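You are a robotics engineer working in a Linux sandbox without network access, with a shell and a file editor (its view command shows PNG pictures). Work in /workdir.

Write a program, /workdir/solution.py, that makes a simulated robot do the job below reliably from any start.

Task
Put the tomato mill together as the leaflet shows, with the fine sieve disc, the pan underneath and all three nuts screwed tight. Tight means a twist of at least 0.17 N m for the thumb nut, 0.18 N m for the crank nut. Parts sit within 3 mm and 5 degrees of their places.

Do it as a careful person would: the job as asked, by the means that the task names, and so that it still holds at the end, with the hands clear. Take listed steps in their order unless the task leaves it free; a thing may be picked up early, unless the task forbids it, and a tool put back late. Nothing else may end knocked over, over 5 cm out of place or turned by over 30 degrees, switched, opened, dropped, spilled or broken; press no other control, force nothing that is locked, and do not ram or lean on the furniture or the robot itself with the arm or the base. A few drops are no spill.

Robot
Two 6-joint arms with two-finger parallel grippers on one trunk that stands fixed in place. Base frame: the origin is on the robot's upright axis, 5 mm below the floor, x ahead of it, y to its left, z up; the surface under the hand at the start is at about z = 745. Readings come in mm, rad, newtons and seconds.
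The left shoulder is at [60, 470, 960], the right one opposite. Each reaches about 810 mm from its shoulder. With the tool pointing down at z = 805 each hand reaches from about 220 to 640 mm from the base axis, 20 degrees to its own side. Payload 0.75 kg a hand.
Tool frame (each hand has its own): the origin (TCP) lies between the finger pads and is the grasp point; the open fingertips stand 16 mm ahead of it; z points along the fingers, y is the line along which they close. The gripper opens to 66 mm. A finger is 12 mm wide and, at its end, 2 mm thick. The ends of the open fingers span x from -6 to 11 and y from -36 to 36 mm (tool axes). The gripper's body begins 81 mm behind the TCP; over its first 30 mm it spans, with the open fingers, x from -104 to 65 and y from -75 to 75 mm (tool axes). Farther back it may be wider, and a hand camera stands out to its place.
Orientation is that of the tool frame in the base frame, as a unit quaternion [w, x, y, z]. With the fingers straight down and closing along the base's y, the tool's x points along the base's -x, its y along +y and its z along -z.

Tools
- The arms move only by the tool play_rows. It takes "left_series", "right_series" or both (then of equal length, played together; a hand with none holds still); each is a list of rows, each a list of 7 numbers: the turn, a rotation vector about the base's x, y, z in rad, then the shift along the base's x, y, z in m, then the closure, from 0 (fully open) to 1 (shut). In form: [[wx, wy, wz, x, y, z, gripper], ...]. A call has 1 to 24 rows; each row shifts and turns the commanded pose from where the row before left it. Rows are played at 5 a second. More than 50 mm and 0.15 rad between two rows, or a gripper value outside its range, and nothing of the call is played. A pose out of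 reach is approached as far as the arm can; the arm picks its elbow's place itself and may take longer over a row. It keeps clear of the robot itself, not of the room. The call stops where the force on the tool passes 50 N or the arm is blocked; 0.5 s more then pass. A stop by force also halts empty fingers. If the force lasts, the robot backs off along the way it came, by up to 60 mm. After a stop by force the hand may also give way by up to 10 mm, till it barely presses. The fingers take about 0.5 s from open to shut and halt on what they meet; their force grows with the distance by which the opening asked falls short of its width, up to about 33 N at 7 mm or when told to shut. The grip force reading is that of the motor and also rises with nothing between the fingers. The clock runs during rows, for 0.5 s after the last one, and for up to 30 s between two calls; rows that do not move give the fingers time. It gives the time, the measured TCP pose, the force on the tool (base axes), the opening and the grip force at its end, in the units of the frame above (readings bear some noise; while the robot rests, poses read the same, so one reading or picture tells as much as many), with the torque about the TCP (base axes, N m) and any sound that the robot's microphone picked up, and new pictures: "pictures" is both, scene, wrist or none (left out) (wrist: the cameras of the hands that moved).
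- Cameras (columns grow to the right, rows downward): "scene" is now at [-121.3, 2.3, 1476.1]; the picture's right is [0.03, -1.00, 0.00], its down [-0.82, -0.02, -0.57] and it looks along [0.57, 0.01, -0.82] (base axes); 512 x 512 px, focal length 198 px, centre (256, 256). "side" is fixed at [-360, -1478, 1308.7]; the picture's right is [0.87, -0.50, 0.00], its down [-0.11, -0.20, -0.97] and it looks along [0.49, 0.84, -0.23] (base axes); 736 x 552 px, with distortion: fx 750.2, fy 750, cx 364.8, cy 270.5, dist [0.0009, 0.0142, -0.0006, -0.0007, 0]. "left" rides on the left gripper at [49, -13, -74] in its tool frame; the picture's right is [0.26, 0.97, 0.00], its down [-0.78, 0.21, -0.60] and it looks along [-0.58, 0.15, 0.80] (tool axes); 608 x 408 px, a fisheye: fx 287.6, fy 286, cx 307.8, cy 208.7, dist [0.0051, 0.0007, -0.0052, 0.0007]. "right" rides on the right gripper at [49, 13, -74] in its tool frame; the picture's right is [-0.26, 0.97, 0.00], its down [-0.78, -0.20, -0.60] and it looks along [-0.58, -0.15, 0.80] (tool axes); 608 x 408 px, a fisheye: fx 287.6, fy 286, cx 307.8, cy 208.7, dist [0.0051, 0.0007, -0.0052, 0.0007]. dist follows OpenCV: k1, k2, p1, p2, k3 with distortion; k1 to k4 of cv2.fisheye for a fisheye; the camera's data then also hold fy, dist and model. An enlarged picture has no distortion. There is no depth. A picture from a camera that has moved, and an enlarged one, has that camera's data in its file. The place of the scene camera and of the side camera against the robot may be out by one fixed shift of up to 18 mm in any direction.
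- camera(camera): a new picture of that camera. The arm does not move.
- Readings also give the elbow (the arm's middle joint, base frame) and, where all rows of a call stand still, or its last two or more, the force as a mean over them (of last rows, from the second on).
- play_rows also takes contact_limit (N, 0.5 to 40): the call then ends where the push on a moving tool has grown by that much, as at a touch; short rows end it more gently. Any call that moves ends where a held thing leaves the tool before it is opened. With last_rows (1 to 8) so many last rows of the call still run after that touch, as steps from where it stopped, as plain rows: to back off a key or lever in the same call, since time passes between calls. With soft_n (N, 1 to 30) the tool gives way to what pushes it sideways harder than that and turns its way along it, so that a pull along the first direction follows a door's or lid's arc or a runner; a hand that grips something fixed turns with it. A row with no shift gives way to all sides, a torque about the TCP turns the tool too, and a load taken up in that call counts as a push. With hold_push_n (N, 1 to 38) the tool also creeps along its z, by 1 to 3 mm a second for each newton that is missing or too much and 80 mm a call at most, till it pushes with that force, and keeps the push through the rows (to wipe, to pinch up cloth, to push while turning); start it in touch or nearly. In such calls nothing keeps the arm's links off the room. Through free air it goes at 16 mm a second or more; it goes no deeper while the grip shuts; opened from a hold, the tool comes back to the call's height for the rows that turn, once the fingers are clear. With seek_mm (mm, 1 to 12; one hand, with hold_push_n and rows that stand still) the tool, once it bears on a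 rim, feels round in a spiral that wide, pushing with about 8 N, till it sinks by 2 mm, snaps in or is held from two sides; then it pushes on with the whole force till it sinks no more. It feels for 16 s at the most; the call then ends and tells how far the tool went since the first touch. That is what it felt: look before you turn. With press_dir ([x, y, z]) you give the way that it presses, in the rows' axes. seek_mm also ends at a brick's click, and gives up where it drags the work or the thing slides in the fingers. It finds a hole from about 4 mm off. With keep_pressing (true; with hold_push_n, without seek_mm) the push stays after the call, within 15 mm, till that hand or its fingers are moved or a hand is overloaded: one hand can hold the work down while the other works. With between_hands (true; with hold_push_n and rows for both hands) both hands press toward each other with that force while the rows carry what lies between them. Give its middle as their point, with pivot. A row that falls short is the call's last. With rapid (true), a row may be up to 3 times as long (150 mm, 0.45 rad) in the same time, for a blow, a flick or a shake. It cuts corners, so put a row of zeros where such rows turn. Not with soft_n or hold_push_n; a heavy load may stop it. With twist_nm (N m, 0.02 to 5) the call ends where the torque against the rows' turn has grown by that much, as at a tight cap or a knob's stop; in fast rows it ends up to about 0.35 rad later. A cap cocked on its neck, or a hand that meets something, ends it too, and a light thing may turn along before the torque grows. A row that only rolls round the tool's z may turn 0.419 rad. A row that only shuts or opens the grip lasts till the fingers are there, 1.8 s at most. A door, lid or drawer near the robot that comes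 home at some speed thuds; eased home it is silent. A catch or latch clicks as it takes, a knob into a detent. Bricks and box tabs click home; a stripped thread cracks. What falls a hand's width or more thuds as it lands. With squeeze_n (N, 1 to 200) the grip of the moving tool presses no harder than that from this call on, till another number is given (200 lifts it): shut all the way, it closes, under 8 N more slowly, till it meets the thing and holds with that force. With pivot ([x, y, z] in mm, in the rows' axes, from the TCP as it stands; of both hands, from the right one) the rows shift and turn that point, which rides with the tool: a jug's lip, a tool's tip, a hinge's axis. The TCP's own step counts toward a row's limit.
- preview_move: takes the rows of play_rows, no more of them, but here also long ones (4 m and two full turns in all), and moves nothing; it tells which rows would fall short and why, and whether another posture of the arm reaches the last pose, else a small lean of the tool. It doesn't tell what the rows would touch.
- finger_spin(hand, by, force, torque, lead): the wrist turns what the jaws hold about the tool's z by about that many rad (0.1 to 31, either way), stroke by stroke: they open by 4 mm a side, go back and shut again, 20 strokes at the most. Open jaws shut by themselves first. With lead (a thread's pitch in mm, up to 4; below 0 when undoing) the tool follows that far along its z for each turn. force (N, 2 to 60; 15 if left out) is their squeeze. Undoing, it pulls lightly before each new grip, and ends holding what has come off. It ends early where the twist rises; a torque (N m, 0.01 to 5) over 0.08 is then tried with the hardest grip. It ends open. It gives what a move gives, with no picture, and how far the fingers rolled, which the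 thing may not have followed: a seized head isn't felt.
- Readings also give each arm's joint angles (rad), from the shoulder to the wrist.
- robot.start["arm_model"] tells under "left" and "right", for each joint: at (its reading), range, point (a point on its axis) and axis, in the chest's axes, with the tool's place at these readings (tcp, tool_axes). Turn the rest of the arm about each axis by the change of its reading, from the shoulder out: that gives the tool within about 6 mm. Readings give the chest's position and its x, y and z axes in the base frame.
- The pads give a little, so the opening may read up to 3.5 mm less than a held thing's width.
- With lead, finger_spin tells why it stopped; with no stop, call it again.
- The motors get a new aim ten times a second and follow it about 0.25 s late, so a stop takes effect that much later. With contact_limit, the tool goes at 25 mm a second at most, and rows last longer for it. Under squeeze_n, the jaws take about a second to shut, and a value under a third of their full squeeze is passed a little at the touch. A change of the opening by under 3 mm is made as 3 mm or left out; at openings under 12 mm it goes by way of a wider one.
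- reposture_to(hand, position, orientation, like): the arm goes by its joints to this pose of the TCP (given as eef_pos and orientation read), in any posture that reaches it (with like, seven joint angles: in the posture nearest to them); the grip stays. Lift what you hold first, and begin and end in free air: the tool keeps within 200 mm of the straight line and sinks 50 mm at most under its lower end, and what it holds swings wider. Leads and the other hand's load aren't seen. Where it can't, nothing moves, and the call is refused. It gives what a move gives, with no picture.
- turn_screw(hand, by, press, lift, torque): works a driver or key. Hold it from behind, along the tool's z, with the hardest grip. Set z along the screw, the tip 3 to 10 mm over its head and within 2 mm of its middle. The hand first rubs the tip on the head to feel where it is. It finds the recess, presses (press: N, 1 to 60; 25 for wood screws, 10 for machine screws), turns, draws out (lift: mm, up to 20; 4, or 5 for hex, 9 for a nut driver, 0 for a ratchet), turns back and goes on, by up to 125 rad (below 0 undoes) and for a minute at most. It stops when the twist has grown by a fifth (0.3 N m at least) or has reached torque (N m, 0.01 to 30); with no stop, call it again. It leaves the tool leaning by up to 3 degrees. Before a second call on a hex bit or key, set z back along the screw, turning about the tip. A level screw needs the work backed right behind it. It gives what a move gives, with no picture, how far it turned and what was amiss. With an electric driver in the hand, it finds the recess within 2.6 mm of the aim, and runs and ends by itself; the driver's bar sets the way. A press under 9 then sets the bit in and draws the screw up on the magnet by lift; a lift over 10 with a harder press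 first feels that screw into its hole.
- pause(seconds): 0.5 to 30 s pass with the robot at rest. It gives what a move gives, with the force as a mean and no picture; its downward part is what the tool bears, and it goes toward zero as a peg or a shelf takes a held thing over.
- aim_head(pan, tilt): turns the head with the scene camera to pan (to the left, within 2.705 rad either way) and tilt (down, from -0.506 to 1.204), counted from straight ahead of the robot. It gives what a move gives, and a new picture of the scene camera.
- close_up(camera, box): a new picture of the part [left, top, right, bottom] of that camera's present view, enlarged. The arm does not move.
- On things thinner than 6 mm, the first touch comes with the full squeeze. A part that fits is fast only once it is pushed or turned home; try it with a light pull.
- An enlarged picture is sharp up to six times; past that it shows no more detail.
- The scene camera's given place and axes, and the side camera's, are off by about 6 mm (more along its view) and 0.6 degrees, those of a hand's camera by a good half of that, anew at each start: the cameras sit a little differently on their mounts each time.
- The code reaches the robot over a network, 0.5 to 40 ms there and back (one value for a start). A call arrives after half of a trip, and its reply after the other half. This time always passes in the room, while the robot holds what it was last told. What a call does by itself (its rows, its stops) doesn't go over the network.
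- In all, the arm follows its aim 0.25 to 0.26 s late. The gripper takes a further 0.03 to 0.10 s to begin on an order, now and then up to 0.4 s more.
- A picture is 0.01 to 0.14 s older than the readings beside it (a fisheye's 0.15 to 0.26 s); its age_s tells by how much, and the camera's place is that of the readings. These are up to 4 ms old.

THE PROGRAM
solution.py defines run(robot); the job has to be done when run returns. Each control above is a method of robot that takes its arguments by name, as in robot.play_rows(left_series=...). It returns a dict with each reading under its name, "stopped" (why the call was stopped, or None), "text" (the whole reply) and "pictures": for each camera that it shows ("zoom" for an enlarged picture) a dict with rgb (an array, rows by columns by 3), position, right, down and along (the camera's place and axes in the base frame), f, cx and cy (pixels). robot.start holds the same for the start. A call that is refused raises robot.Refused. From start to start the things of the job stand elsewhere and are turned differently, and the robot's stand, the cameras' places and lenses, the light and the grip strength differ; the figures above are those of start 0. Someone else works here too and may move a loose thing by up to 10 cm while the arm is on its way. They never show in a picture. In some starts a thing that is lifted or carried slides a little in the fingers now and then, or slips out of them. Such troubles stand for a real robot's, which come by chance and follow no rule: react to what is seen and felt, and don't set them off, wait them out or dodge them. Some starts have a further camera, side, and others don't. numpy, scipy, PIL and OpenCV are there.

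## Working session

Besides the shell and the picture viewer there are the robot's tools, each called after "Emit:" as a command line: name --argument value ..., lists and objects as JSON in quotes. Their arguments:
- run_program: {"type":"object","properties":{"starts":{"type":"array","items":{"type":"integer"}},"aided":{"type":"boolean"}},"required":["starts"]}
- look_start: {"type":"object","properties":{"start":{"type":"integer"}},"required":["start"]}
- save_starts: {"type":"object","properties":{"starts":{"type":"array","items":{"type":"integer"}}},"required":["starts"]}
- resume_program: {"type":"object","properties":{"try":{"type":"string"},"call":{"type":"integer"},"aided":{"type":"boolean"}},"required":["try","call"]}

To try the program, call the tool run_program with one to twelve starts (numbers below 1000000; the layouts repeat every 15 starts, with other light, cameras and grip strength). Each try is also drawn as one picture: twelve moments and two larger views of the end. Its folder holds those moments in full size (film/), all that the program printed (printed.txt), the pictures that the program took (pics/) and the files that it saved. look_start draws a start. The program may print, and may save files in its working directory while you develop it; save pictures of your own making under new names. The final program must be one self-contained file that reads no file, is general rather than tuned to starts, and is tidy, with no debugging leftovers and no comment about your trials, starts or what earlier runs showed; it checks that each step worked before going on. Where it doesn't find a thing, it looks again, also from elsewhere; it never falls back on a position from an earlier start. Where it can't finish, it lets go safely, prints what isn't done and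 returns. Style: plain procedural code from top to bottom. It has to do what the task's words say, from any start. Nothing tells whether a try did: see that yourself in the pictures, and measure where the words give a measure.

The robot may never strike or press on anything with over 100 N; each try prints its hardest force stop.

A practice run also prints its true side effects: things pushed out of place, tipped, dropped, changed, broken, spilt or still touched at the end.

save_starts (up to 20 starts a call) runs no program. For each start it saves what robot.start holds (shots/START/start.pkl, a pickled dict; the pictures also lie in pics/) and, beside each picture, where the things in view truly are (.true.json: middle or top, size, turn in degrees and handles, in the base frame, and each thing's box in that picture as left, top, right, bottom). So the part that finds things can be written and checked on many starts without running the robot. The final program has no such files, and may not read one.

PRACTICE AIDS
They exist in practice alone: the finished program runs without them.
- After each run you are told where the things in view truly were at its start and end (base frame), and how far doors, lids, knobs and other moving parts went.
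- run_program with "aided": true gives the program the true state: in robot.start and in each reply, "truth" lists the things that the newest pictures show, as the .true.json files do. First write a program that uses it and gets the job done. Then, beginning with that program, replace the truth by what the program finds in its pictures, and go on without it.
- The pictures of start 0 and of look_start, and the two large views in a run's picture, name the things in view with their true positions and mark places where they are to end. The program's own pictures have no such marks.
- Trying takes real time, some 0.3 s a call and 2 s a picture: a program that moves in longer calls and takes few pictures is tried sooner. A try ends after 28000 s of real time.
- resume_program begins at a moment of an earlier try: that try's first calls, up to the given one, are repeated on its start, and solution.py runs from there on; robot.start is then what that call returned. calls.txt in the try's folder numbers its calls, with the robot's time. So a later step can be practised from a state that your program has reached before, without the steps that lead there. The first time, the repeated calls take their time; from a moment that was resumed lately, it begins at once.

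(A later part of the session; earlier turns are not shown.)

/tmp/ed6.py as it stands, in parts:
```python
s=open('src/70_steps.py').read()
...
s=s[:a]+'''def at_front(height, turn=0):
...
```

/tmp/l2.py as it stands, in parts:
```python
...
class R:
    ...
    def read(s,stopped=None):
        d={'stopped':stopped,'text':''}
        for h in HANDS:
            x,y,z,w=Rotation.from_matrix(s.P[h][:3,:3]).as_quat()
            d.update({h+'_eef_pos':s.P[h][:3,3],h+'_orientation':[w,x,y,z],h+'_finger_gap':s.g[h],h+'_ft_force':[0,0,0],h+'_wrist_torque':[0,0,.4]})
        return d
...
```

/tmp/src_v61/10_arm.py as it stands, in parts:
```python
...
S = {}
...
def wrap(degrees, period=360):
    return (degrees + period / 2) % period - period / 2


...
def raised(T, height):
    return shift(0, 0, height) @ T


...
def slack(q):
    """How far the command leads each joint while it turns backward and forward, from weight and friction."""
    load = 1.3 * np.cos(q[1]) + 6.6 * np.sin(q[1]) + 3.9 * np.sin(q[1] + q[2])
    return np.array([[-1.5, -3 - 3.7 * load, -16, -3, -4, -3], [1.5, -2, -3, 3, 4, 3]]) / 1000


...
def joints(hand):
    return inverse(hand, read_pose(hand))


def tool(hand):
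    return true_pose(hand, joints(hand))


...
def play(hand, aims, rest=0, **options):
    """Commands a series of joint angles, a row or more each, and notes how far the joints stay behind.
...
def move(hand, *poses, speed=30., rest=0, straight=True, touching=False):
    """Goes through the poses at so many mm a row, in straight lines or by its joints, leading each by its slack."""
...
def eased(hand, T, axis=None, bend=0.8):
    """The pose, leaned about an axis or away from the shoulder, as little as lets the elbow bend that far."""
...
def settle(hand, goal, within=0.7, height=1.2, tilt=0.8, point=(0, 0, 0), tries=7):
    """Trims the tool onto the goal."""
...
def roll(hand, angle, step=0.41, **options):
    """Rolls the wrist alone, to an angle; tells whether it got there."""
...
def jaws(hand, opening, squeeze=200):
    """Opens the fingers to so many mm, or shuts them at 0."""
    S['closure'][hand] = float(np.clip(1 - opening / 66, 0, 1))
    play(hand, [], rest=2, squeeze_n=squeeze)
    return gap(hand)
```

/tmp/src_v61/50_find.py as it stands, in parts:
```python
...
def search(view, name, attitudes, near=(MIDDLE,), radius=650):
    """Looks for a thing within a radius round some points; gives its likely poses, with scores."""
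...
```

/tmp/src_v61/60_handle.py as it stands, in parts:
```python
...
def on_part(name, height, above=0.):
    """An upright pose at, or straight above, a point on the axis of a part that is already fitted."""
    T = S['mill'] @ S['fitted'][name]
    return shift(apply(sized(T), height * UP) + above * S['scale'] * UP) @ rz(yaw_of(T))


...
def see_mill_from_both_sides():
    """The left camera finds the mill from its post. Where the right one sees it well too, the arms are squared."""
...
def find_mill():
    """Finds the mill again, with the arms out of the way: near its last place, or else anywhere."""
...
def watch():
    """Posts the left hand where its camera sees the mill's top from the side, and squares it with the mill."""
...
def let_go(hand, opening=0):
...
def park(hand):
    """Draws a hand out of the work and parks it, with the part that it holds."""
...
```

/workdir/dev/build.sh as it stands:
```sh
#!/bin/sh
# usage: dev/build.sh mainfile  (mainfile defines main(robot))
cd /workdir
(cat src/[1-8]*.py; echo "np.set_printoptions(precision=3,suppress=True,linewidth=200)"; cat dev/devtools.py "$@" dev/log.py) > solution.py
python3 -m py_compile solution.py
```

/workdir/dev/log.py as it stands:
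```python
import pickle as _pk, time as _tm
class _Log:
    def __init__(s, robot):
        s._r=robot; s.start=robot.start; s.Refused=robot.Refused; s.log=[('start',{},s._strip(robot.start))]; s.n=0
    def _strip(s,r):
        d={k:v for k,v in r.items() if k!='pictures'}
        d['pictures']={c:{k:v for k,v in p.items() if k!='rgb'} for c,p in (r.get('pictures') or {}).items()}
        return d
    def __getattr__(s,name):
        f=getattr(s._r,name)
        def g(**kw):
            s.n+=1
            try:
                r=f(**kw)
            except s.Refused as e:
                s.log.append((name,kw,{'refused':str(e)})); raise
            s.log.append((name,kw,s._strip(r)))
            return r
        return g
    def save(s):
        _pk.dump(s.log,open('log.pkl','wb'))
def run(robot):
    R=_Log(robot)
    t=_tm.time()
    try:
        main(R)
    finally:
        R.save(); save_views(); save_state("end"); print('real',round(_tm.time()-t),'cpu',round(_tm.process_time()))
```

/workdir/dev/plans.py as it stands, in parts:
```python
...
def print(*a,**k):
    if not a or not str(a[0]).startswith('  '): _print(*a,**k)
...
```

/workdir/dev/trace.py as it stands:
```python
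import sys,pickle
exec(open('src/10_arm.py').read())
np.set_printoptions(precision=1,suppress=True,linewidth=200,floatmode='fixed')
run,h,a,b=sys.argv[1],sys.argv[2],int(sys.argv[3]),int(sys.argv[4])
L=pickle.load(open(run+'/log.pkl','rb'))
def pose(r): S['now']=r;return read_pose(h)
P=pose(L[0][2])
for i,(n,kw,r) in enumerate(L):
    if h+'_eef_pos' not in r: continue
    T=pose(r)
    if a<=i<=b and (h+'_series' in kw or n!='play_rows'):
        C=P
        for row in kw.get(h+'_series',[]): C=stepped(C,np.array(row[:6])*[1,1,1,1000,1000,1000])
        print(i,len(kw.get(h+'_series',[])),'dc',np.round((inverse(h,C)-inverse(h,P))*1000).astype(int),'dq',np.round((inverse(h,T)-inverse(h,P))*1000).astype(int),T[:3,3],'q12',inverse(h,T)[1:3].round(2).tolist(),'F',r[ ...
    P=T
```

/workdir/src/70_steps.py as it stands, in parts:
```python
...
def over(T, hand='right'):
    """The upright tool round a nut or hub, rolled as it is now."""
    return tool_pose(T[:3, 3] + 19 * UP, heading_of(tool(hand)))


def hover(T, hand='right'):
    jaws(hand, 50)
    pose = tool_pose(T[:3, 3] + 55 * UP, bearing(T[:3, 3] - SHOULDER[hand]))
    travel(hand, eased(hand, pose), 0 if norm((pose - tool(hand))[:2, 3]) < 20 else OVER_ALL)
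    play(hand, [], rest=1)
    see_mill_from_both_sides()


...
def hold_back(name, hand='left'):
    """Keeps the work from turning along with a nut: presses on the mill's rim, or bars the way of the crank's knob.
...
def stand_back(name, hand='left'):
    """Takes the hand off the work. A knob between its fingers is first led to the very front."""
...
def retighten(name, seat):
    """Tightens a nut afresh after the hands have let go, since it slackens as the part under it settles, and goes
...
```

View /tmp/m.png

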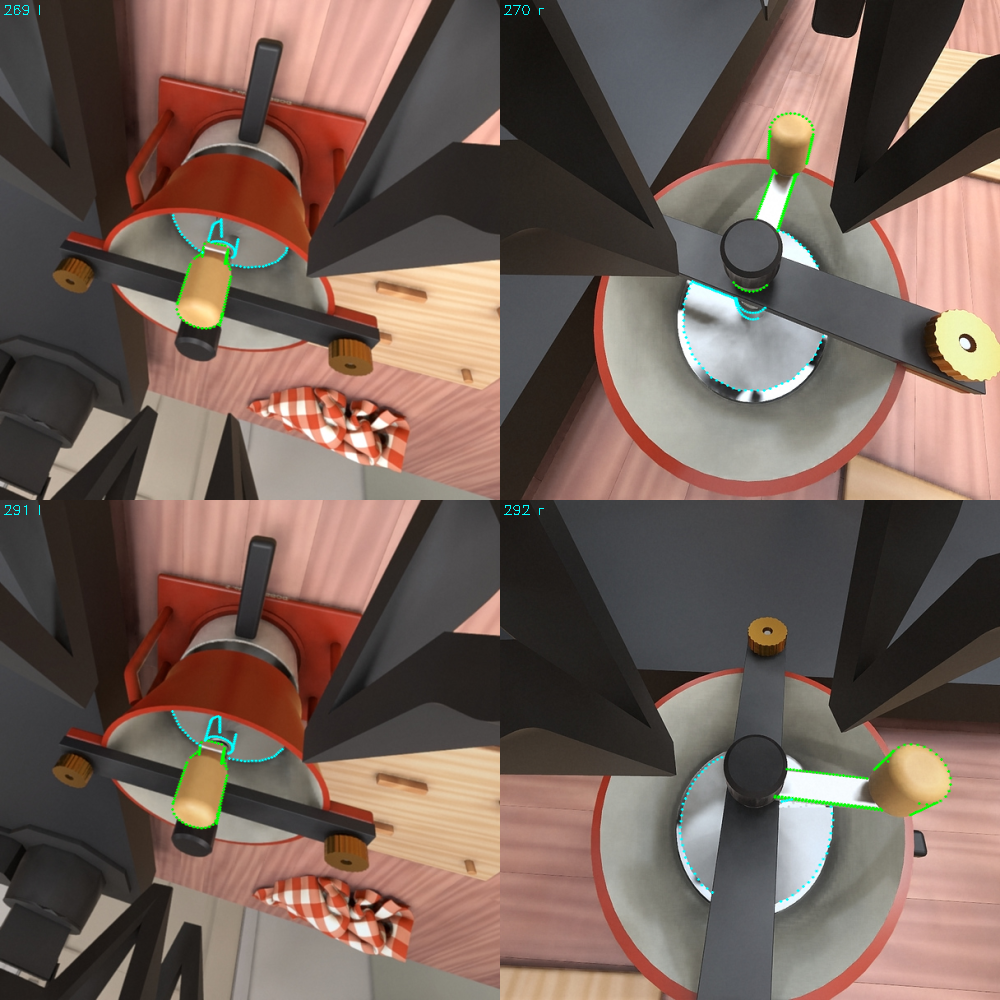

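```bash
cd /workdir && cat > dev/ab.py <<'EOF'
_run=run
VAR=dict(press=1,grip=22,tight=0)
def yaws(tag):
    d={}
    for cam in ('scene','left'):
        for t in S['robot'].camera(camera=cam).get('truth',[]): d[t['name']]=t
        if all(n in d for n in ('crank','paddle rotor','crank nut','mill frame')): break
    g=lambda n:d.get(n,{}).get('yaw',np.nan)
    print('  YAW',tag,'c-m %.0f c-r %.0f n-r %.0f'%(wrap(g('crank')-g('mill frame')),wrap(g('crank')-g('paddle rotor'),90),wrap(g('crank nut')-g('paddle rotor'))),'z %.1f roll %.2f'%(tool('right')[2,3]-S['mill'][2,3],joints('right')[5]),'tilt',d.get('crank',{}).get('tilt'),'F',S['now']['right_ft_force'][2],'tq',S['now']['right_wrist_torque'][2])
_grip_nut=grip_nut
def grip_nut(name,T):
    S['nut']=name
    if name=='crank nut': yaws('stroke')
    T=_grip_nut(name,T)
    if name=='crank nut':
        print('  GRIPZ',round(tool('right')[2,3]-S['mill'][2,3],1)); yaws('gripped')
    return T
_bear_on=bear_on
def bear_on(name,hand='right'):
    if name!='crank nut': return _bear_on(name)
    if VAR['grip']!=22: jaws(hand,0,VAR['grip'])
    q,lead=joints(hand),S['lag'][hand].copy()
    lead[1:3]=slack(q)[1,1:3]+VAR['press']*np.array([0.008,0.012])
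    play(hand,[q+lead])
_tighten=tighten
def tighten():
    if S['nut']=='crank nut' and VAR['tight']: bear_on('crank nut')
    k=_tighten()
    if S['nut']=='crank nut': yaws('tightened')
    return k
_screw=screw_down
def screw_down(name,*a,**k):
    _screw(name,*a,**k)
    if name=='crank nut': yaws('released')
def undo(name,seat,hand='right'):
    S['fitted'].pop(name,None)
    watch(); hover(raised(seat(),10)); T=seat(); move(hand,over(T),speed=8); hold_back(name)
    for k in range(4):
        T=_grip_nut(name,T); let_go(hand,42); roll(hand,2.75); settle(hand,over(T),0.5,1.5,point=(0,0,10),tries=5)
        jaws(hand,0,200 if k<2 else 22); roll(hand,-2.75,0.12 if k==0 else 0.3); T=raised(T,0.8)
    let_go(hand,50); move(hand,eased(hand,raised(tool(hand),40)),speed=12); stand_back(name); see_mill_from_both_sides()
    yaws('undone')
    return T
LAST=10
def main(robot):
    _run(robot)
    if S['done']<10: return
    name,seat='crank nut',lambda:on_part('crank',6,5.5)
    for var in (None,dict(press=2.2,grip=200,tight=0),dict(press=1,grip=22,tight=0),dict(press=2.2,grip=200,tight=1)):
        try:
            if var:
                T=undo(name,seat); VAR.update(var); print('  VARIANT',var)
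                screw_down(name,raised(seat(),(T-seat())[2,3]),seat)
            S['twisted']=9; retighten(name,seat)
        except Trouble as t:
            print('audit trouble',t)
            try: park('right'); park('left'); find_mill()
            except Trouble: return
EOF
sh dev/build.sh dev/ab.py; cat dev/full.py
```

```text
main=run
```

Emit:
run_program --starts '[67,71,75,76,77,64]' --aided true

```text
start 67: the program ran to its end; ended at 3042 s after 2622 calls; force stops 0; side effects: none; picture: runs/062_start67/film.png
truly, at the start (base frame, mm): mill frame middle [491.0, 132.0, 821.0], turned -80.0 degrees; catch pan middle [462.0, 503.0, 770.0], turned -77.0 degrees; fine sieve disc middle [414.0, 330.0, 757.0], turned -77.0 degrees; paddle rotor middle [634.0, -30.0, 802.0], turned -77.0 degrees; coil spring middle [685.0, -154.0, 765.0], turned -77.0 degrees; cross bar middle [548.0, -102.0, 761.0], turned -77.0 degrees; crank middle [631.0, -127.0, 767.0], turned -77.0 degrees; thumb nut middle [473.0, -46.0, 755.0], turned -77.0 degrees; thumb nut middle [487.0, -111.0, 755.0], turned -77.0 degrees; crank nut middle [503.0, -180.0, 756.0], turned -77.0 degrees; pan board middle [465.0, 422.0, 743.0], turned -77.0 degrees; coarse sieve disc middle [552.0, 361.0, 759.0], turned -77.0 degrees
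truly, at the end (base frame, mm): mill frame middle [284.0, -47.0, 821.0], turned 172.0 degrees; catch pan middle [288.0, -11.0, 769.0], turned 172.0 degrees; fine sieve disc middle [284.0, -47.0, 822.0], turned -130.0 degrees; paddle rotor middle [284.0, -46.0, 868.0], turned 173.0 degrees; coil spring middle [284.0, -45.0, 867.0], turned 174.0 degrees; cross bar middle [284.0, -47.0, 888.0], turned 172.0 degrees; crank middle [287.0, -18.0, 915.0], turned 174.0 degrees; thumb nut middle [198.0, -35.0, 898.0], turned -17.0 degrees; thumb nut middle [370.0, -59.0, 898.0], turned -51.0 degrees; crank nut middle [284.0, -46.0, 916.0], turned -70.0 degrees; crank board middle [581.0, -95.0, 752.0], turned -78.0 degrees; coarse sieve disc middle [552.0, 361.0, 759.0], turned -77.0 degrees; pan board middle [465.0, 422.0, 743.0], turned -77.0 degrees
Trying again, as the pan is not where it was expected.
The thumb nut is tight: the wrist reads 0.32 N m.
The thumb nut is tight: the wrist reads 0.36 N m.
Trying again, as the crank had to be laid out anew.
The crank nut is tight: the wrist reads 0.32 N m.
The crank nut is tight: the wrist reads 0.32 N m.
The crank nut is tight: the wrist reads 0.33 N m.
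The crank nut is tight: the wrist reads 0.32 N m.
The crank nut is tight: the wrist reads 0.32 N m.
The crank nut is tight: the wrist reads 0.32 N m.
The crank nut is tight: the wrist reads 0.32 N m.
The crank nut is tight: the wrist reads 0.33 N m.
real 4909 cpu 218

start 71: the program ran to its end; ended at 2563 s after 2169 calls; force stops 0; side effects: none; picture: runs/062_start71/film.png
truly, at the start (base frame, mm): mill frame middle [589.0, -2.0, 825.0], turned -93.0 degrees; catch pan middle [594.0, 345.0, 774.0], turned -92.0 degrees; fine sieve disc middle [508.0, 196.0, 761.0], turned -92.0 degrees; paddle rotor middle [580.0, -213.0, 806.0], turned -97.0 degrees; coil spring middle [589.0, -348.0, 768.0], turned -97.0 degrees; cross bar middle [474.0, -253.0, 765.0], turned -97.0 degrees; crank middle [545.0, -305.0, 771.0], turned -97.0 degrees; thumb nut middle [421.0, -175.0, 758.0], turned -97.0 degrees; thumb nut middle [413.0, -242.0, 758.0], turned -97.0 degrees; crank nut middle [405.0, -313.0, 760.0], turned -97.0 degrees; crank board middle [508.0, -257.0, 755.0], turned -97.0 degrees; pan board middle [577.0, 269.0, 747.0], turned -92.0 degrees; coarse sieve disc middle [641.0, 190.0, 763.0], turned -92.0 degrees
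truly, at the end (base frame, mm): mill frame middle [293.0, -51.0, 825.0], turned 167.0 degrees; catch pan middle [302.0, -16.0, 773.0], turned 167.0 degrees; fine sieve disc middle [293.0, -50.0, 826.0], turned -130.0 degrees; paddle rotor middle [293.0, -50.0, 873.0], turned 169.0 degrees; coil spring middle [294.0, -50.0, 871.0], turned -178.0 degrees; cross bar middle [293.0, -51.0, 893.0], turned 167.0 degrees; crank middle [298.0, -22.0, 920.0], turned 170.0 degrees; thumb nut middle [379.0, -70.0, 903.0], turned 77.0 degrees; thumb nut middle [207.0, -32.0, 903.0], turned 141.0 degrees; crank nut middle [293.0, -50.0, 921.0], turned 80.0 degrees; crank board middle [510.0, -256.0, 755.0], turned -96.0 degrees; pan board middle [577.0, 269.0, 747.0], turned -92.0 degrees; coarse sieve disc middle [641.0, 190.0, 763.0], turned -92.0 degrees
The thumb nut is tight: the wrist reads 0.32 N m.
The thumb nut is tight: the wrist reads 0.33 N m.
The crank nut is tight: the wrist reads 0.33 N m.
The crank nut is tight: the wrist reads 0.35 N m.
audit trouble the crank nut is not where it was expected
The crank nut is tight: the wrist reads 0.37 N m.
The crank nut is tight: the wrist reads 0.32 N m.
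The crank nut is tight: the wrist reads 0.33 N m.
The crank nut is tight: the wrist reads 0.33 N m.
real 4132 cpu 204

start 75: the program ran to its end; ended at 3188 s after 2751 calls; force stops 0; side effects: none; picture: runs/062_start75/film.png
truly, at the start (base frame, mm): mill frame middle [499.0, 21.0, 828.0], turned -89.0 degrees; catch pan middle [554.0, 367.0, 778.0], turned -89.0 degrees; fine sieve disc middle [475.0, 216.0, 765.0], turned -89.0 degrees; paddle rotor middle [616.0, -200.0, 809.0], turned -99.0 degrees; coil spring middle [619.0, -335.0, 771.0], turned -99.0 degrees; cross bar middle [510.0, -236.0, 768.0], turned -99.0 degrees; crank middle [578.0, -290.0, 774.0], turned -99.0 degrees; thumb nut middle [460.0, -156.0, 761.0], turned -99.0 degrees; thumb nut middle [449.0, -222.0, 761.0], turned -99.0 degrees; crank nut middle [438.0, -292.0, 763.0], turned -99.0 degrees; crank board middle [542.0, -241.0, 758.0], turned -99.0 degrees
truly, at the end (base frame, mm): mill frame middle [289.0, -50.0, 828.0], turned 172.0 degrees; catch pan middle [295.0, -13.0, 776.0], turned 173.0 degrees; fine sieve disc middle [289.0, -50.0, 829.0], turned -141.0 degrees; paddle rotor middle [289.0, -49.0, 875.0], turned 174.0 degrees; coil spring middle [289.0, -48.0, 874.0], turned -177.0 degrees; cross bar middle [289.0, -49.0, 895.0], turned 172.0 degrees; crank middle [292.0, -20.0, 922.0], turned 174.0 degrees; thumb nut middle [203.0, -38.0, 906.0], turned 168.0 degrees; thumb nut middle [376.0, -62.0, 906.0], turned 142.0 degrees; crank nut middle [289.0, -48.0, 923.0], turned 95.0 degrees; pan board middle [541.0, 292.0, 750.0], turned -89.0 degrees; coarse sieve disc middle [610.0, 218.0, 766.0], turned -89.0 degrees; crank board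 middle [542.0, -242.0, 758.0], turned -99.0 degrees
Trying again, as the pan does not sit in its place.
The thumb nut is tight: the wrist reads 0.33 N m.
Trying again, as the thumb nut is not where it was expected.
The thumb nut is tight: the wrist reads 0.35 N m.
The crank nut is tight: the wrist reads 0.33 N m.
The crank nut is tight: the wrist reads 0.33 N m.
The crank nut is tight: the wrist reads 0.36 N m.
The crank nut is tight: the wrist reads 0.32 N m.
The crank nut is tight: the wrist reads 0.32 N m.
The crank nut is tight: the wrist reads 0.32 N m.
The crank nut is tight: the wrist reads 0.32 N m.
The crank nut is tight: the wrist reads 0.32 N m.
real 5322 cpu 209

start 76: the program ran to its end; ended at 2960 s after 2501 calls; force stops 0; side effects: none; picture: runs/062_start76/film.png
truly, at the start (base frame, mm): mill frame middle [609.0, 85.0, 830.0], turned -84.0 degrees; catch pan middle [565.0, 436.0, 778.0], turned -86.0 degrees; fine sieve disc middle [487.0, 281.0, 765.0], turned -86.0 degrees; paddle rotor middle [621.0, -135.0, 811.0], turned -95.0 degrees; coil spring middle [633.0, -271.0, 773.0], turned -95.0 degrees; cross bar middle [516.0, -178.0, 770.0], turned -95.0 degrees; crank middle [588.0, -228.0, 775.0], turned -95.0 degrees; thumb nut middle [461.0, -101.0, 763.0], turned -95.0 degrees; thumb nut middle [455.0, -168.0, 763.0], turned -95.0 degrees; crank nut middle [448.0, -240.0, 764.0], turned -95.0 degrees; crank board middle [550.0, -182.0, 760.0], turned -95.0 degrees; pan board middle [554.0, 360.0, 751.0], turned -86.0 degrees
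truly, at the end (base frame, mm): mill frame middle [283.0, -53.0, 830.0], turned 167.0 degrees; catch pan middle [290.0, -16.0, 777.0], turned 168.0 degrees; fine sieve disc middle [283.0, -52.0, 832.0], turned -129.0 degrees; paddle rotor middle [283.0, -52.0, 878.0], turned 77.0 degrees; coil spring middle [282.0, -51.0, 877.0], turned 121.0 degrees; cross bar middle [283.0, -53.0, 898.0], turned 167.0 degrees; crank middle [289.0, -24.0, 926.0], turned 167.0 degrees; thumb nut middle [369.0, -73.0, 909.0], turned 121.0 degrees; thumb nut middle [197.0, -34.0, 909.0], turned 174.0 degrees; crank nut middle [282.0, -52.0, 926.0], turned 107.0 degrees; crank board middle [548.0, -182.0, 760.0], turned -95.0 degrees; pan board middle [554.0, 360.0, 751.0], turned -86.0 degrees; coarse sieve disc middle [633.0, 290.0, 766.0], turned -86.0 degrees
Trying again, as the pan does not sit in its place.
The thumb nut is tight: the wrist reads 0.33 N m.
The thumb nut is tight: the wrist reads 0.32 N m.
The crank nut is tight: the wrist reads 0.32 N m.
The crank nut is tight: the wrist reads 0.32 N m.
The crank nut is tight: the wrist reads 0.33 N m.
The crank nut is tight: the wrist reads 0.33 N m.
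The crank nut is tight: the wrist reads 0.32 N m.
The crank nut is tight: the wrist reads 0.33 N m.
The crank nut is tight: the wrist reads 0.32 N m.
The crank nut is tight: the wrist reads 0.32 N m.
real 4996 cpu 201

start 77: the program ran to its end; ended at 3261 s after 2655 calls; force stops 0; side effects: none; picture: runs/062_start77/film.png
truly, at the start (base frame, mm): mill frame middle [585.0, 72.0, 816.0], turned -92.0 degrees; catch pan middle [546.0, 431.0, 766.0], turned -86.0 degrees; fine sieve disc middle [469.0, 276.0, 753.0], turned -86.0 degrees; paddle rotor middle [627.0, -131.0, 798.0], turned -81.0 degrees; coil spring middle [672.0, -258.0, 760.0], turned -81.0 degrees; cross bar middle [538.0, -198.0, 757.0], turned -81.0 degrees; crank middle [619.0, -228.0, 763.0], turned -81.0 degrees; thumb nut middle [466.0, -138.0, 750.0], turned -81.0 degrees; thumb nut middle [476.0, -204.0, 750.0], turned -81.0 degrees; crank nut middle [488.0, -274.0, 752.0], turned -81.0 degrees; checked towel middle [558.0, -524.0, 756.0], its own corners [[529.0, -518.0, 735.0], [648.0, -462.0, 735.0], [664.0, -551.0, 735.0], [421.0, -633.0, 735.0]], 23% lying open
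truly, at the end (base frame, mm): mill frame middle [286.0, -55.0, 816.0], turned 172.0 degrees; catch pan middle [292.0, -19.0, 765.0], turned 172.0 degrees; fine sieve disc middle [286.0, -55.0, 818.0], turned -139.0 degrees; paddle rotor middle [286.0, -54.0, 864.0], turned 172.0 degrees; coil spring middle [286.0, -54.0, 862.0], turned -164.0 degrees; cross bar middle [286.0, -54.0, 884.0], turned 172.0 degrees; crank middle [290.0, -25.0, 911.0], turned 172.0 degrees; thumb nut middle [200.0, -42.0, 894.0], turned -122.0 degrees; thumb nut middle [372.0, -68.0, 894.0], turned -130.0 degrees; crank nut middle [286.0, -53.0, 912.0], turned 163.0 degrees; crank board middle [570.0, -193.0, 747.0], turned -81.0 degrees; pan board middle [535.0, 355.0, 739.0], turned -86.0 degrees; coarse sieve disc middle [613.0, 285.0, 755.0], turned -86.0 degrees
Trying again, as the pan is not where it was expected.
Trying again, as the pan does not sit in its place.
Trying again, as the pan does not sit in its place.
The thumb nut is tight: the wrist reads 0.33 N m.
The thumb nut is tight: the wrist reads 0.34 N m.
The crank nut is tight: the wrist reads 0.32 N m.
The crank nut is tight: the wrist reads 0.34 N m.
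The crank nut is tight: the wrist reads 0.33 N m.
The crank nut is tight: the wrist reads 0.32 N m.
The crank nut is tight: the wrist reads 0.32 N m.
The crank nut is tight: the wrist reads 0.34 N m.
The crank nut is tight: the wrist reads 0.33 N m.
The crank nut is tight: the wrist reads 0.32 N m.
real 5033 cpu 268

start 64: the program ran to its end; ended at 3189 s after 3043 calls; force stops 0; side effects: none; picture: runs/062_start64/film.png
truly, at the start (base frame, mm): mill frame middle [618.0, 81.0, 823.0], turned -104.0 degrees; catch pan middle [629.0, 422.0, 772.0], turned -96.0 degrees; fine sieve disc middle [538.0, 290.0, 759.0], turned -96.0 degrees; paddle rotor middle [613.0, -138.0, 804.0], turned -91.0 degrees; coil spring middle [634.0, -271.0, 766.0], turned -91.0 degrees; cross bar middle [512.0, -189.0, 763.0], turned -91.0 degrees; crank middle [587.0, -233.0, 769.0], turned -91.0 degrees; thumb nut middle [452.0, -117.0, 756.0], turned -91.0 degrees; thumb nut middle [451.0, -183.0, 756.0], turned -91.0 degrees; crank nut middle [449.0, -254.0, 758.0], turned -91.0 degrees; crank board middle [545.0, -189.0, 753.0], turned -91.0 degrees; pan board middle [609.0, 354.0, 745.0], turned -96.0 degrees; coarse sieve disc middle [666.0, 276.0, 760.0], turned -96.0 degrees
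truly, at the end (base frame, mm): mill frame middle [294.0, -50.0, 823.0], turned 168.0 degrees; catch pan middle [301.0, -13.0, 771.0], turned 168.0 degrees; fine sieve disc middle [294.0, -50.0, 824.0], turned -134.0 degrees; paddle rotor middle [294.0, -50.0, 870.0], turned 170.0 degrees; coil spring middle [294.0, -51.0, 869.0], turned -175.0 degrees; cross bar middle [294.0, -50.0, 890.0], turned 168.0 degrees; crank middle [298.0, -21.0, 918.0], turned 173.0 degrees; thumb nut middle [209.0, -31.0, 900.0], turned -136.0 degrees; thumb nut middle [379.0, -68.0, 900.0], turned 145.0 degrees; crank nut middle [294.0, -50.0, 918.0], turned 44.0 degrees; checked towel middle [484.0, -517.0, 762.0], its own corners [[456.0, -507.0, 741.0], [583.0, -472.0, 741.0], [584.0, -562.0, 741.0], [331.0, -602.0, 741.0]], 23% lying open
Trying again, as the left arm stopped: stopped in row 24 (left hand): the held thing left the tool; the commanded pose is now the measured one.
The thumb nut is tight: the wrist reads 0.34 N m.
The thumb nut is tight: the wrist reads 0.28 N m.
The crank nut is tight: the wrist reads 0.31 N m.
The crank nut is tight: the wrist reads 0.28 N m.
The crank nut is tight: the wrist reads 0.32 N m.
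The crank nut is tight: the wrist reads 0.33 N m.
The crank nut is tight: the wrist reads 0.31 N m.
The crank nut is tight: the wrist reads 0.33 N m.
audit trouble the right arm stopped: stopped in row 1 (right hand): the arm was blocked (hand on something outside); the commanded pose is now the measured one
real 5659 cpu 199
```

```bash
cd /workdir; cat > /tmp/a62.py <<'EOF'
import glob,re,numpy as np,sys
for d in sorted(glob.glob('runs/%s_start*'%sys.argv[1])):
    L=open(d+'/out.txt').read().split('\n')
    print('\n==',d[5:],end=' ');z=None;on=False
    for l in L:
        m=re.search(r'YAW (\w+) c-m (\S+) c-r (\S+) n-r (\S+) z (\S+) roll (\S+) tilt (\S+) F (\S+)',l)
        if m:
            on=True;t,cm,cr,n,zz,ro,ti,F=m.groups()
            if t=='stroke' and z is not None: print('(%s,%s,%.0f%s)'%(cm,cr,float(zz)-z,'' if float(ro)>2.5 else ' stop'),end=' ')
            elif t=='tightened': print('t%s[%.0f]'%(cr,float(zz)-z),end=' ');z=None
            elif t=='released': print('R%s n%s'%(cr,n),end=' | ');z=None
            elif t=='undone': print('\n   undone',cr,end=' ');z=None
        m=re.search(r'GRIPZ (\S+)',l)
        if m: z=float(m.group(1))
        m=re.search(r'TIGHTEN (\[.*\]) (\S+)',l)
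        if m and on: print('T%.2f'%float(m.group(2)),end=' ')
        if 'VARIANT' in l: print('V',*eval(l[l.index('{'):]).values(),end=': ')
        if 'audit' in l: print(l[:60],end=' ')
EOF
python3 /tmp/a62.py 062
```

```text
== 062_start64 (-9,0,-6) (-9,0,-2) (-10,0,-1) (-11,0,-3) (-11,0,-4) (-11,3,-2) (-10,4,-1 stop) T1.17 t4[0] R4 n18 | T2.11 t4[-0] T0.71 t5[0] T0.68 t5[1] R5 n-71 | 
   undone 0 V 2.2 200 0: (-2,0,-6) (-2,0,-6) (-3,0,-6) (-12,1,-6 stop) T1.29 t1[0] R1 n-77 | T0.92 t1[0] R1 n-85 | 
   undone 0 V 1 22 0: (-2,0,-2) (-5,0,-2) (-6,0,-3) (-12,0,-1 stop) T2.35 t2[0] R2 n-124 | T1.07 t2[-0] T1.14 t2[-0] T0.75 t2[-0] R2 n-163 | 3025 audit trouble the right arm stopped: stopped in row 1 ( 
== 062_start67 (-2,0,-1) (-3,0,-1) (-4,0,-1) (-4,0,-1) (-5,0,-1) (-7,0,-1) (-10,1,-1) (-6,1,-0 stop) T1.55 t2[0] R3 n146 | T0.39 t3[-0] R3 n138 | 
   undone 0 V 2.2 200 0: (1,0,-1) (0,0,-1) (-2,0,-1) (-9,0,-1 stop) T1.13 t1[0] R1 n132 | T0.22 t1[0] R1 n131 | 
   undone 0 V 1 22 0: (-2,0,-1) (-5,0,-1) (-10,0,-1) (-9,3,-1 stop) T1.54 t4[0] R4 n141 | T0.29 t4[0] R4 n139 | 
   undone 0 V 2.2 200 1: (-1,0,-1) (-1,0,-1) (-3,-1,-1) (-11,-1,-1 stop) T1.05 t1[-1] R1 n118 | T0.41 t1[-1] R1 n117 | 
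== 062_start71 (-4,0,-1) (-7,0,-1) (-10,0,-1) (-10,1,-1) (-12,2,-1) (-12,3,-1) (-8,2,-0 stop) T0.87 t3[1] R2 n-53 | T0.94 t4[0] R4 n-91 | 1352 audit trouble the crank nut is not where it was expecte 
   undone 0 V 1 22 0: (1,0,-1) (-3,0,-1) (-6,0,-1) (-6,5,-1 stop) T0.39 t5[0] R5 n-12 | T1.72 t6[0] R6 n-95 | 
   undone 0 V 2.2 200 1: (-1,0,-1) (-3,0,-1) (-5,0,-1) (-10,0,-1 stop) T0.83 t1[-0] R1 n-87 | T0.29 t1[-0] R1 n-89 | 
== 062_start75 (-5,0,-4) (-8,0,-2) (-9,0,-4) (-9,1,-2) (-10,0,-4) (-10,0,-2) (-10,0,-4) (-10,2,-2) (-9,3,-1 stop) T0.41 t4[1] R3 n27 | T1.12 t3[1] R3 n-7 | 
   undone 0 V 2.2 200 0: (-1,0,-3) (-2,0,-2) (-12,0,-2) (-9,0,-4 stop) T0.70 t1[1] R1 n-47 | T0.69 t1[0] R1 n-65 | 
   undone 0 V 1 22 0: (-1,0,-3) (-4,-1,-4) (-11,1,-4) (-12,2,-5 stop) T0.56 t2[0] R2 n26 | T1.73 t3[1] R3 n-46 | 
   undone 0 V 2.2 200 1: (1,0,-2) (0,0,-3) (1,1,-2) (-10,0,-4 stop) T0.93 t0[-7] R0 n-64 | T0.69 t0[-6] R0 n-79 | 
== 062_start76 (-3,0,-1) (-4,0,-1) (-4,0,-1) (-4,1,-1) (-5,0,-1) (-9,0,-1) (-11,3,-1) (-10,3,-0 stop) T1.41 t5[-0] R4 n39 | T0.23 t4[0] R5 n38 | 
   undone 0 V 2.2 200 0: (0,0,-1) (-2,0,-1) (-3,0,-1) (-8,0,-0 stop) T1.06 t1[-0] R1 n25 | T0.25 t1[0] R2 n23 | 
   undone 0 V 1 22 0: (-2,0,-1) (-4,0,-1) (-6,0,-1) (-11,0,-1 stop) T0.73 t2[-0] R1 n28 | T0.22 t2[-0] R1 n27 | 
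   undone 0 V 2.2 200 1: (-1,0,-1) (-3,0,-1) (-6,0,-1) (-12,-1,-0 stop) T0.92 t0[-0] R0 n35 | T0.38 t1[-1] R0 n30 | 
== 062_start77 (-3,0,-2) (-5,0,-2) (-7,0,-2) (-8,0,-1) (-8,0,-1) (-9,0,-1) (-9,3,-1) (-8,3,-0 stop) T1.91 t3[-1] R3 n-4 | T0.88 t3[-0] R4 n-41 | 
   undone 0 V 2.2 200 0: (0,0,-1) (0,0,-1) (-1,0,-1) (-11,0,-1 stop) T0.58 t1[-0] R1 n-9 | T0.28 t0[1] R1 n-11 | 
   undone 0 V 1 22 0: (-2,0,-1) (-4,0,-1) (-6,0,-1) (-9,0,-1 stop) T0.34 t0[0] R-1 n91 | T1.27 t0[0] R0 n36 | 
   undone 0 V 2.2 200 1: (0,0,-1) (-1,0,-1) (0,0,-1) (-11,0,-1) T0.40 t1[-1] R0 n5 | T0.51 t0[-1] R0 n-9 | 
```

```bash
cd /workdir; grep -n "audit trouble" -B22 runs/062_start64/out.txt | cut -c1-200; python3 dev/trace.py runs/062_start64 right 2985 3026 | cut -c1-210;  grep -n "audit trouble" -B8 runs/062_start71/out.txt | cut -c1-200
```

```text
488-2873   see crank nut [428, 429] 0.73 0.73 [0.2 0.3 168.7 yaw 102.2 tilt 0.2 0.0]
489-2876   see crank nut [430, 431] 0.66 0.53 [1.7 -1.7 168.9 yaw 102.2 tilt 0.2 0.0]
490-2881   GRIPZ 187.8
491-2882   YAW gripped c-m -12 c-r 3 n-r -156 z 187.8 roll -2.76 tilt 0 F 0.9 tq 0.03
492-2882   left -0.8 23.4 39.3
493-2934   TIGHTEN [0.07, 0.19, 0.18, 0.24, 0.23, 0.24, 0.26, 0.23, 0.27, 0.28, 0.28, 0.25, 0.24, 0.21, 0.27, 0.22, 0.25, 0.27, 0.27, 0.25, 0.24, 0.25, 0.29, 0.27, 0.28, 0.23, 0.29, 0.24, 0.25, 0.28, 
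494-2935   YAW tightened c-m -18 c-r 2 n-r -163 z 187.7 roll -2.00 tilt 1 F -0.3 tq 0.32
495-2935 The crank nut is tight: the wrist reads 0.33 N m.
496-2946   see frame [432] 0.63 0.72 [293.7 -49.2 742.9 yaw -102.2 tilt 0.0 0.2]
497-2947   see frame [433] 0.74 0.74 [291.7 -49.4 742.9 yaw -102.2 tilt 0.0 0.2]
498-2949   see crank nut [434, 435] 0.86 0.86 [0.7 -0.7 169.3 yaw -10.3 tilt -0.4 -0.1]
499-2949   FITTED crank nut [0.7 -0.7 169.3 yaw -10.3 tilt -0.4 -0.1] [ 0.4 -0.5  0.3]
500-2950   YAW released c-m 0 c-r 2 n-r -163 z 226.8 roll -2.00 tilt 0 F -6.0 tq -0.03
501-2956   see frame [436] 0.78 0.78 [290.2 -49.3 742.9 yaw -102.3 tilt 0.0 0.2]
502-2960   see frame [437] 0.78 0.78 [291.6 -49.4 742.9 yaw -102.1 tilt 0.0 0.2]
503-2961   see frame [438] 0.77 0.76 [292.6 -49.4 742.9 yaw -102.1 tilt 0.0 0.2]
504-2972   see crank nut [439, 440] 0.81 0.81 [0.2 0.6 168.7 yaw -9.9 tilt 0.2 0.0]
505-2975   see crank nut [441, 442] 0.62 0.61 [0.5 -1.5 169.1 yaw -9.9 tilt 0.2 0.0]
506-2994   see crank nut [443, 444] 0.84 0.82 [-1.4 1.8 168.5 yaw 102.1 tilt 0.2 0.0]
507-2997   see crank nut [445, 446] 0.56 0.59 [-1.9 1.0 169.1 yaw 102.1 tilt 0.2 0.0]
508-3018   see crank nut [447, 448] 0.69 0.75 [-1.2 2.9 168.1 yaw 102.1 tilt 0.2 0.0]
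509-3021   see crank nut [449, 450] 0.55 0.25 [-10.5 -1.7 168.9 yaw 102.1 tilt 0.2 0.0]
510:3025 audit trouble the right arm stopped: stopped in row 1 (right hand): the arm was blocked (hand on something outside); the commanded pose is now the measured one
2985 1 dc [0 0 0 1 5 0] dq [1 0 0 3 3 1] [293.2 -47.3 929.3] q12 [0.47, 1.34] F [3.0, 5.7, 0.6] 0.03 41.6 
2986 1 dc [-1  0 -1 -3  3 -1] dq [ 0  0  0  1  2 -2] [293.1 -47.7 929.3] q12 [0.47, 1.34] F [3.3, 5.5, 0.1] 0.0 41.6 
2987 2 dc [0 0 0 0 0 0] dq [0 0 0 0 0 0] [293.2 -47.8 929.3] q12 [0.47, 1.34] F [4.8, 9.0, 1.7] 0.01 23.4 
2988 24 dc [    3   -25    43    -9   -54 -2858] dq [   31    -7    10    10    14 -1803] [275.7 -44.6 929.5] q12 [0.46, 1.35] F [-0.2, -1.6, 0.0] 0.02 0.0 stopped in row 16 (right hand): the held thing left th
2989 1 dc [0 0 0 0 0 0] dq [0 0 1 0 0 2] [275.7 -44.7 929.5] q12 [0.46, 1.35] F [-0.5, -0.4, -0.2] 0.01 0.0 
2990 2 dc [0 0 0 0 0 0] dq [ 2  0  0  2  1 -3] [274.6 -44.4 929.6] q12 [0.46, 1.35] F [-2.7, -3.3, -0.6] 0.0 11.9 
2991 2 dc [0 0 0 0 0 0] dq [0 0 0 0 0 2] [274.6 -44.4 929.6] q12 [0.46, 1.35] F [-0.3, 0.2, -1.2] 0.05 41.9 
2992 2 dc [   6   -2    4  -15   -4 -536] dq [  -3    1   -1   -6    1 -532] [277.1 -45.5 929.5] q12 [0.46, 1.35] F [0.0, -2.5, -1.0] -0.02 42.2 
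2995 8 dc [   -4   -38    63     9   -82 -3148] dq [   -8     0    11     9   -11 -3152] [278.6 -47.2 926.2] q12 [0.46, 1.36] F [4.8, 7.1, 1.2] -0.04 42.2 
2998 6 dc [-35  33 -36 -16   0  -9] dq [-27  18 -26 -14  -6 -19] [296.1 -47.7 925.4] q12 [0.48, 1.34] F [-7.3, -11.6, -1.6] -0.05 41.9 
2999 1 dc [ 2  0 -9 -2  9  5] dq [ 1  0 -6 -2  7  1] [296.1 -47.5 926.9] q12 [0.48, 1.33] F [-6.2, -11.0, -2.4] -0.01 41.9 
3000 1 dc [ 2  0 -6 -1  4  5] dq [ 2  0 -6 -6  3 13] [296.9 -46.7 928.5] q12 [0.48, 1.33] F [-6.2, -11.8, -2.4] -0.02 41.9 
3001 1 dc [ 1  0 -2  5  3 -7] dq [ 0 -1 -2  2 -2 -6] [296.9 -45.7 929.4] q12 [0.48, 1.32] F [-1.5, -1.7, 0.8] -0.01 41.9 
3002 1 dc [0 0 0 2 3 0] dq [ 0  1 -3  6  6  1] [295.8 -45.4 929.9] q12 [0.48, 1.32] F [-6.3, -11.7, -2.6] 0.01 41.9 
3003 2 dc [0 0 0 0 0 0] dq [ 0  0 -1  0  0 -5] [296.0 -45.4 930.0] q12 [0.48, 1.32] F [-5.1, -10.7, -0.1] 0.03 23.1 
3004 1 dc [ -4 -13  11   1 -14  -3] dq [-1 -1  1  2 -2 -1] [296.2 -45.5 930.0] q12 [0.48, 1.32] F [-0.3, 0.1, 0.6] -0.01 23.1 
3005 2 dc [0 0 0 0 0 0] dq [ 0  1  0 -4 -7 -1] [297.5 -44.4 929.9] q12 [0.48, 1.32] F [5.9, 9.4, 1.5] 0.01 35.3 
3006 2 dc [0 0 0 0 0 0] dq [-1  1 -1  2 -1 -1] [297.7 -44.0 929.9] q12 [0.48, 1.32] F [-0.9, -0.2, 0.0] -0.02 42.2 
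3007 14 dc [   5   -4    6  -12   -8 5518] dq [  -2    0   -5    5    8 5505] [297.8 -44.3 931.5] q12 [0.48, 1.32] F [4.1, 8.4, 0.8] 0.0 42.2 
3008 1 dc [ 3  0  7 -5  4  7] dq [-1  0  7 -1 -2  8] [297.6 -45.8 929.6] q12 [0.48, 1.32] F [3.8, 6.0, 0.2] -0.01 42.2 
3009 1 dc [ 4  0  1 -5  3  2] dq [ 0 -1  1 -1  2  0] [297.4 -46.6 929.7] q12 [0.48, 1.32] F [3.5, 5.8, 1.3] 0.01 42.2 
3010 1 dc [ 4  0  2 -4  0  1] dq [ 4  1  0 -3  4  2] [295.8 -46.6 929.1] q12 [0.48, 1.32] F [4.3, 6.8, 1.9] 0.01 42.2 
3011 2 dc [0 0 0 0 0 0] dq [ 7  0  6 -5 -2  5] [293.1 -46.6 927.5] q12 [0.48, 1.33] F [-0.5, 0.1, -0.6] 0.0 23.1 
3012 19 dc [   -4    -7    12    11   -16 -5517] dq [   21    -5    -4    -6    41 -2729] [282.2 -48.6 931.3] q12 [0.48, 1.33] F [-0.7, -2.8, -0.1] 0.0 0.0 stopped in row 10 (right hand): the held thing left th
3013 1 dc [0 0 0 0 0 0] dq [ 0 -1  2  0 -1  0] [282.2 -48.9 931.3] q12 [0.47, 1.33] F [-2.0, -4.8, -1.0] -0.04 0.0 
3014 2 dc [0 0 0 0 0 0] dq [10 -1  1  3  1  9] [277.1 -46.6 931.4] q12 [0.47, 1.33] F [-2.0, -0.6, 4.2] -0.06 11.9 
3015 2 dc [0 0 0 0 0 0] dq [23 -1  2  7  3 11] [265.6 -42.0 931.6] q12 [0.47, 1.33] F [-7.5, -2.6, 4.4] -0.2 41.2 
3016 1 dc [ -4  -4   6  10  -8 357] dq [ -5   2   1  -1  -2 349] [268.2 -43.0 930.5] q12 [0.47, 1.33] F [-5.8, -2.4, -0.2] -0.12 41.6 
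3019 8 dc [    8   -42    68   -19   -87 -3129] dq [  -94    -2    -7   -38    10 -3128] [313.5 -68.3 933.8] q12 [0.47, 1.32] F [1.4, -20.7, -0.5] -0.11 39.6 
3022 11 dc [-20  36 -35  14 -35   3] dq [ -5  22 -42  22 -32 -26] [320.4 -52.9 934.9] q12 [0.49, 1.28] F [0.9, -12.5, 10.4] 0.07 39.9 
3023 1 dc [34 -1 16 10 -6  9] dq [  0  -1   2   5 -10   8] [320.2 -51.0 935.1] q12 [0.49, 1.28] F [10.1, -4.3, 15.6] 0.04 39.6 
3024 1 dc [33 -4 20  6 -3  3] dq [ 1 -4  8  0 -4 15] [319.4 -51.9 934.6] q12 [0.49, 1.29] F [17.0, -4.2, 17.3] -0.05 38.9 
3025 1 dc [33 -6 23  6 -8 -7] dq [-8 -4  6 -9  6 -8] [322.8 -57.0 934.8] q12 [0.48, 1.3] F [-0.9, -6.9, 0.6] 0.14 40.9 stopped in row 1 (right hand): the arm was blocked (hand on 
3026 1 dc [0 0 0 0 0 0] dq [11  2 -3  4  1  8] [317.9 -53.1 934.8] q12 [0.49, 1.29] F [-1.9, -2.4, -0.5] 0.04 41.9 
306-1304   FITTED crank nut [0.1 0.2 170.4 yaw -14.5 tilt -0.2 0.1] [ 0.2 -1.1 -0. ]
307-1305   YAW released c-m 2 c-r 4 n-r -91 z 228.9 roll -1.81 tilt 0 F -7.0 tq 0.05
308-1311   see frame [284] 0.81 0.81 [290.5 -49.9 743.1 yaw -103.5 tilt 0.1 -0.0]
309-1315   see frame [285] 0.80 0.80 [290.6 -50.9 743.2 yaw -103.5 tilt 0.1 0.1]
310-1316   see frame [286] 0.72 0.72 [290.7 -51.0 743.2 yaw -103.5 tilt 0.1 0.1]
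311-1327   see crank nut [287, 288] 0.61 0.58 [-0.0 0.0 170.6 yaw -14.4 tilt 0.1 -0.0]
312-1330   see crank nut [289, 290] 0.71 0.71 [-1.0 0.7 171.2 yaw -14.4 tilt 0.1 -0.0]
313-1352   see crank nut [291, 292] 0.35 0.31 [9.2 3.0 171.6 yaw 103.5 tilt 0.1 -0.0]
314:1352 audit trouble the crank nut is not where it was expected
```

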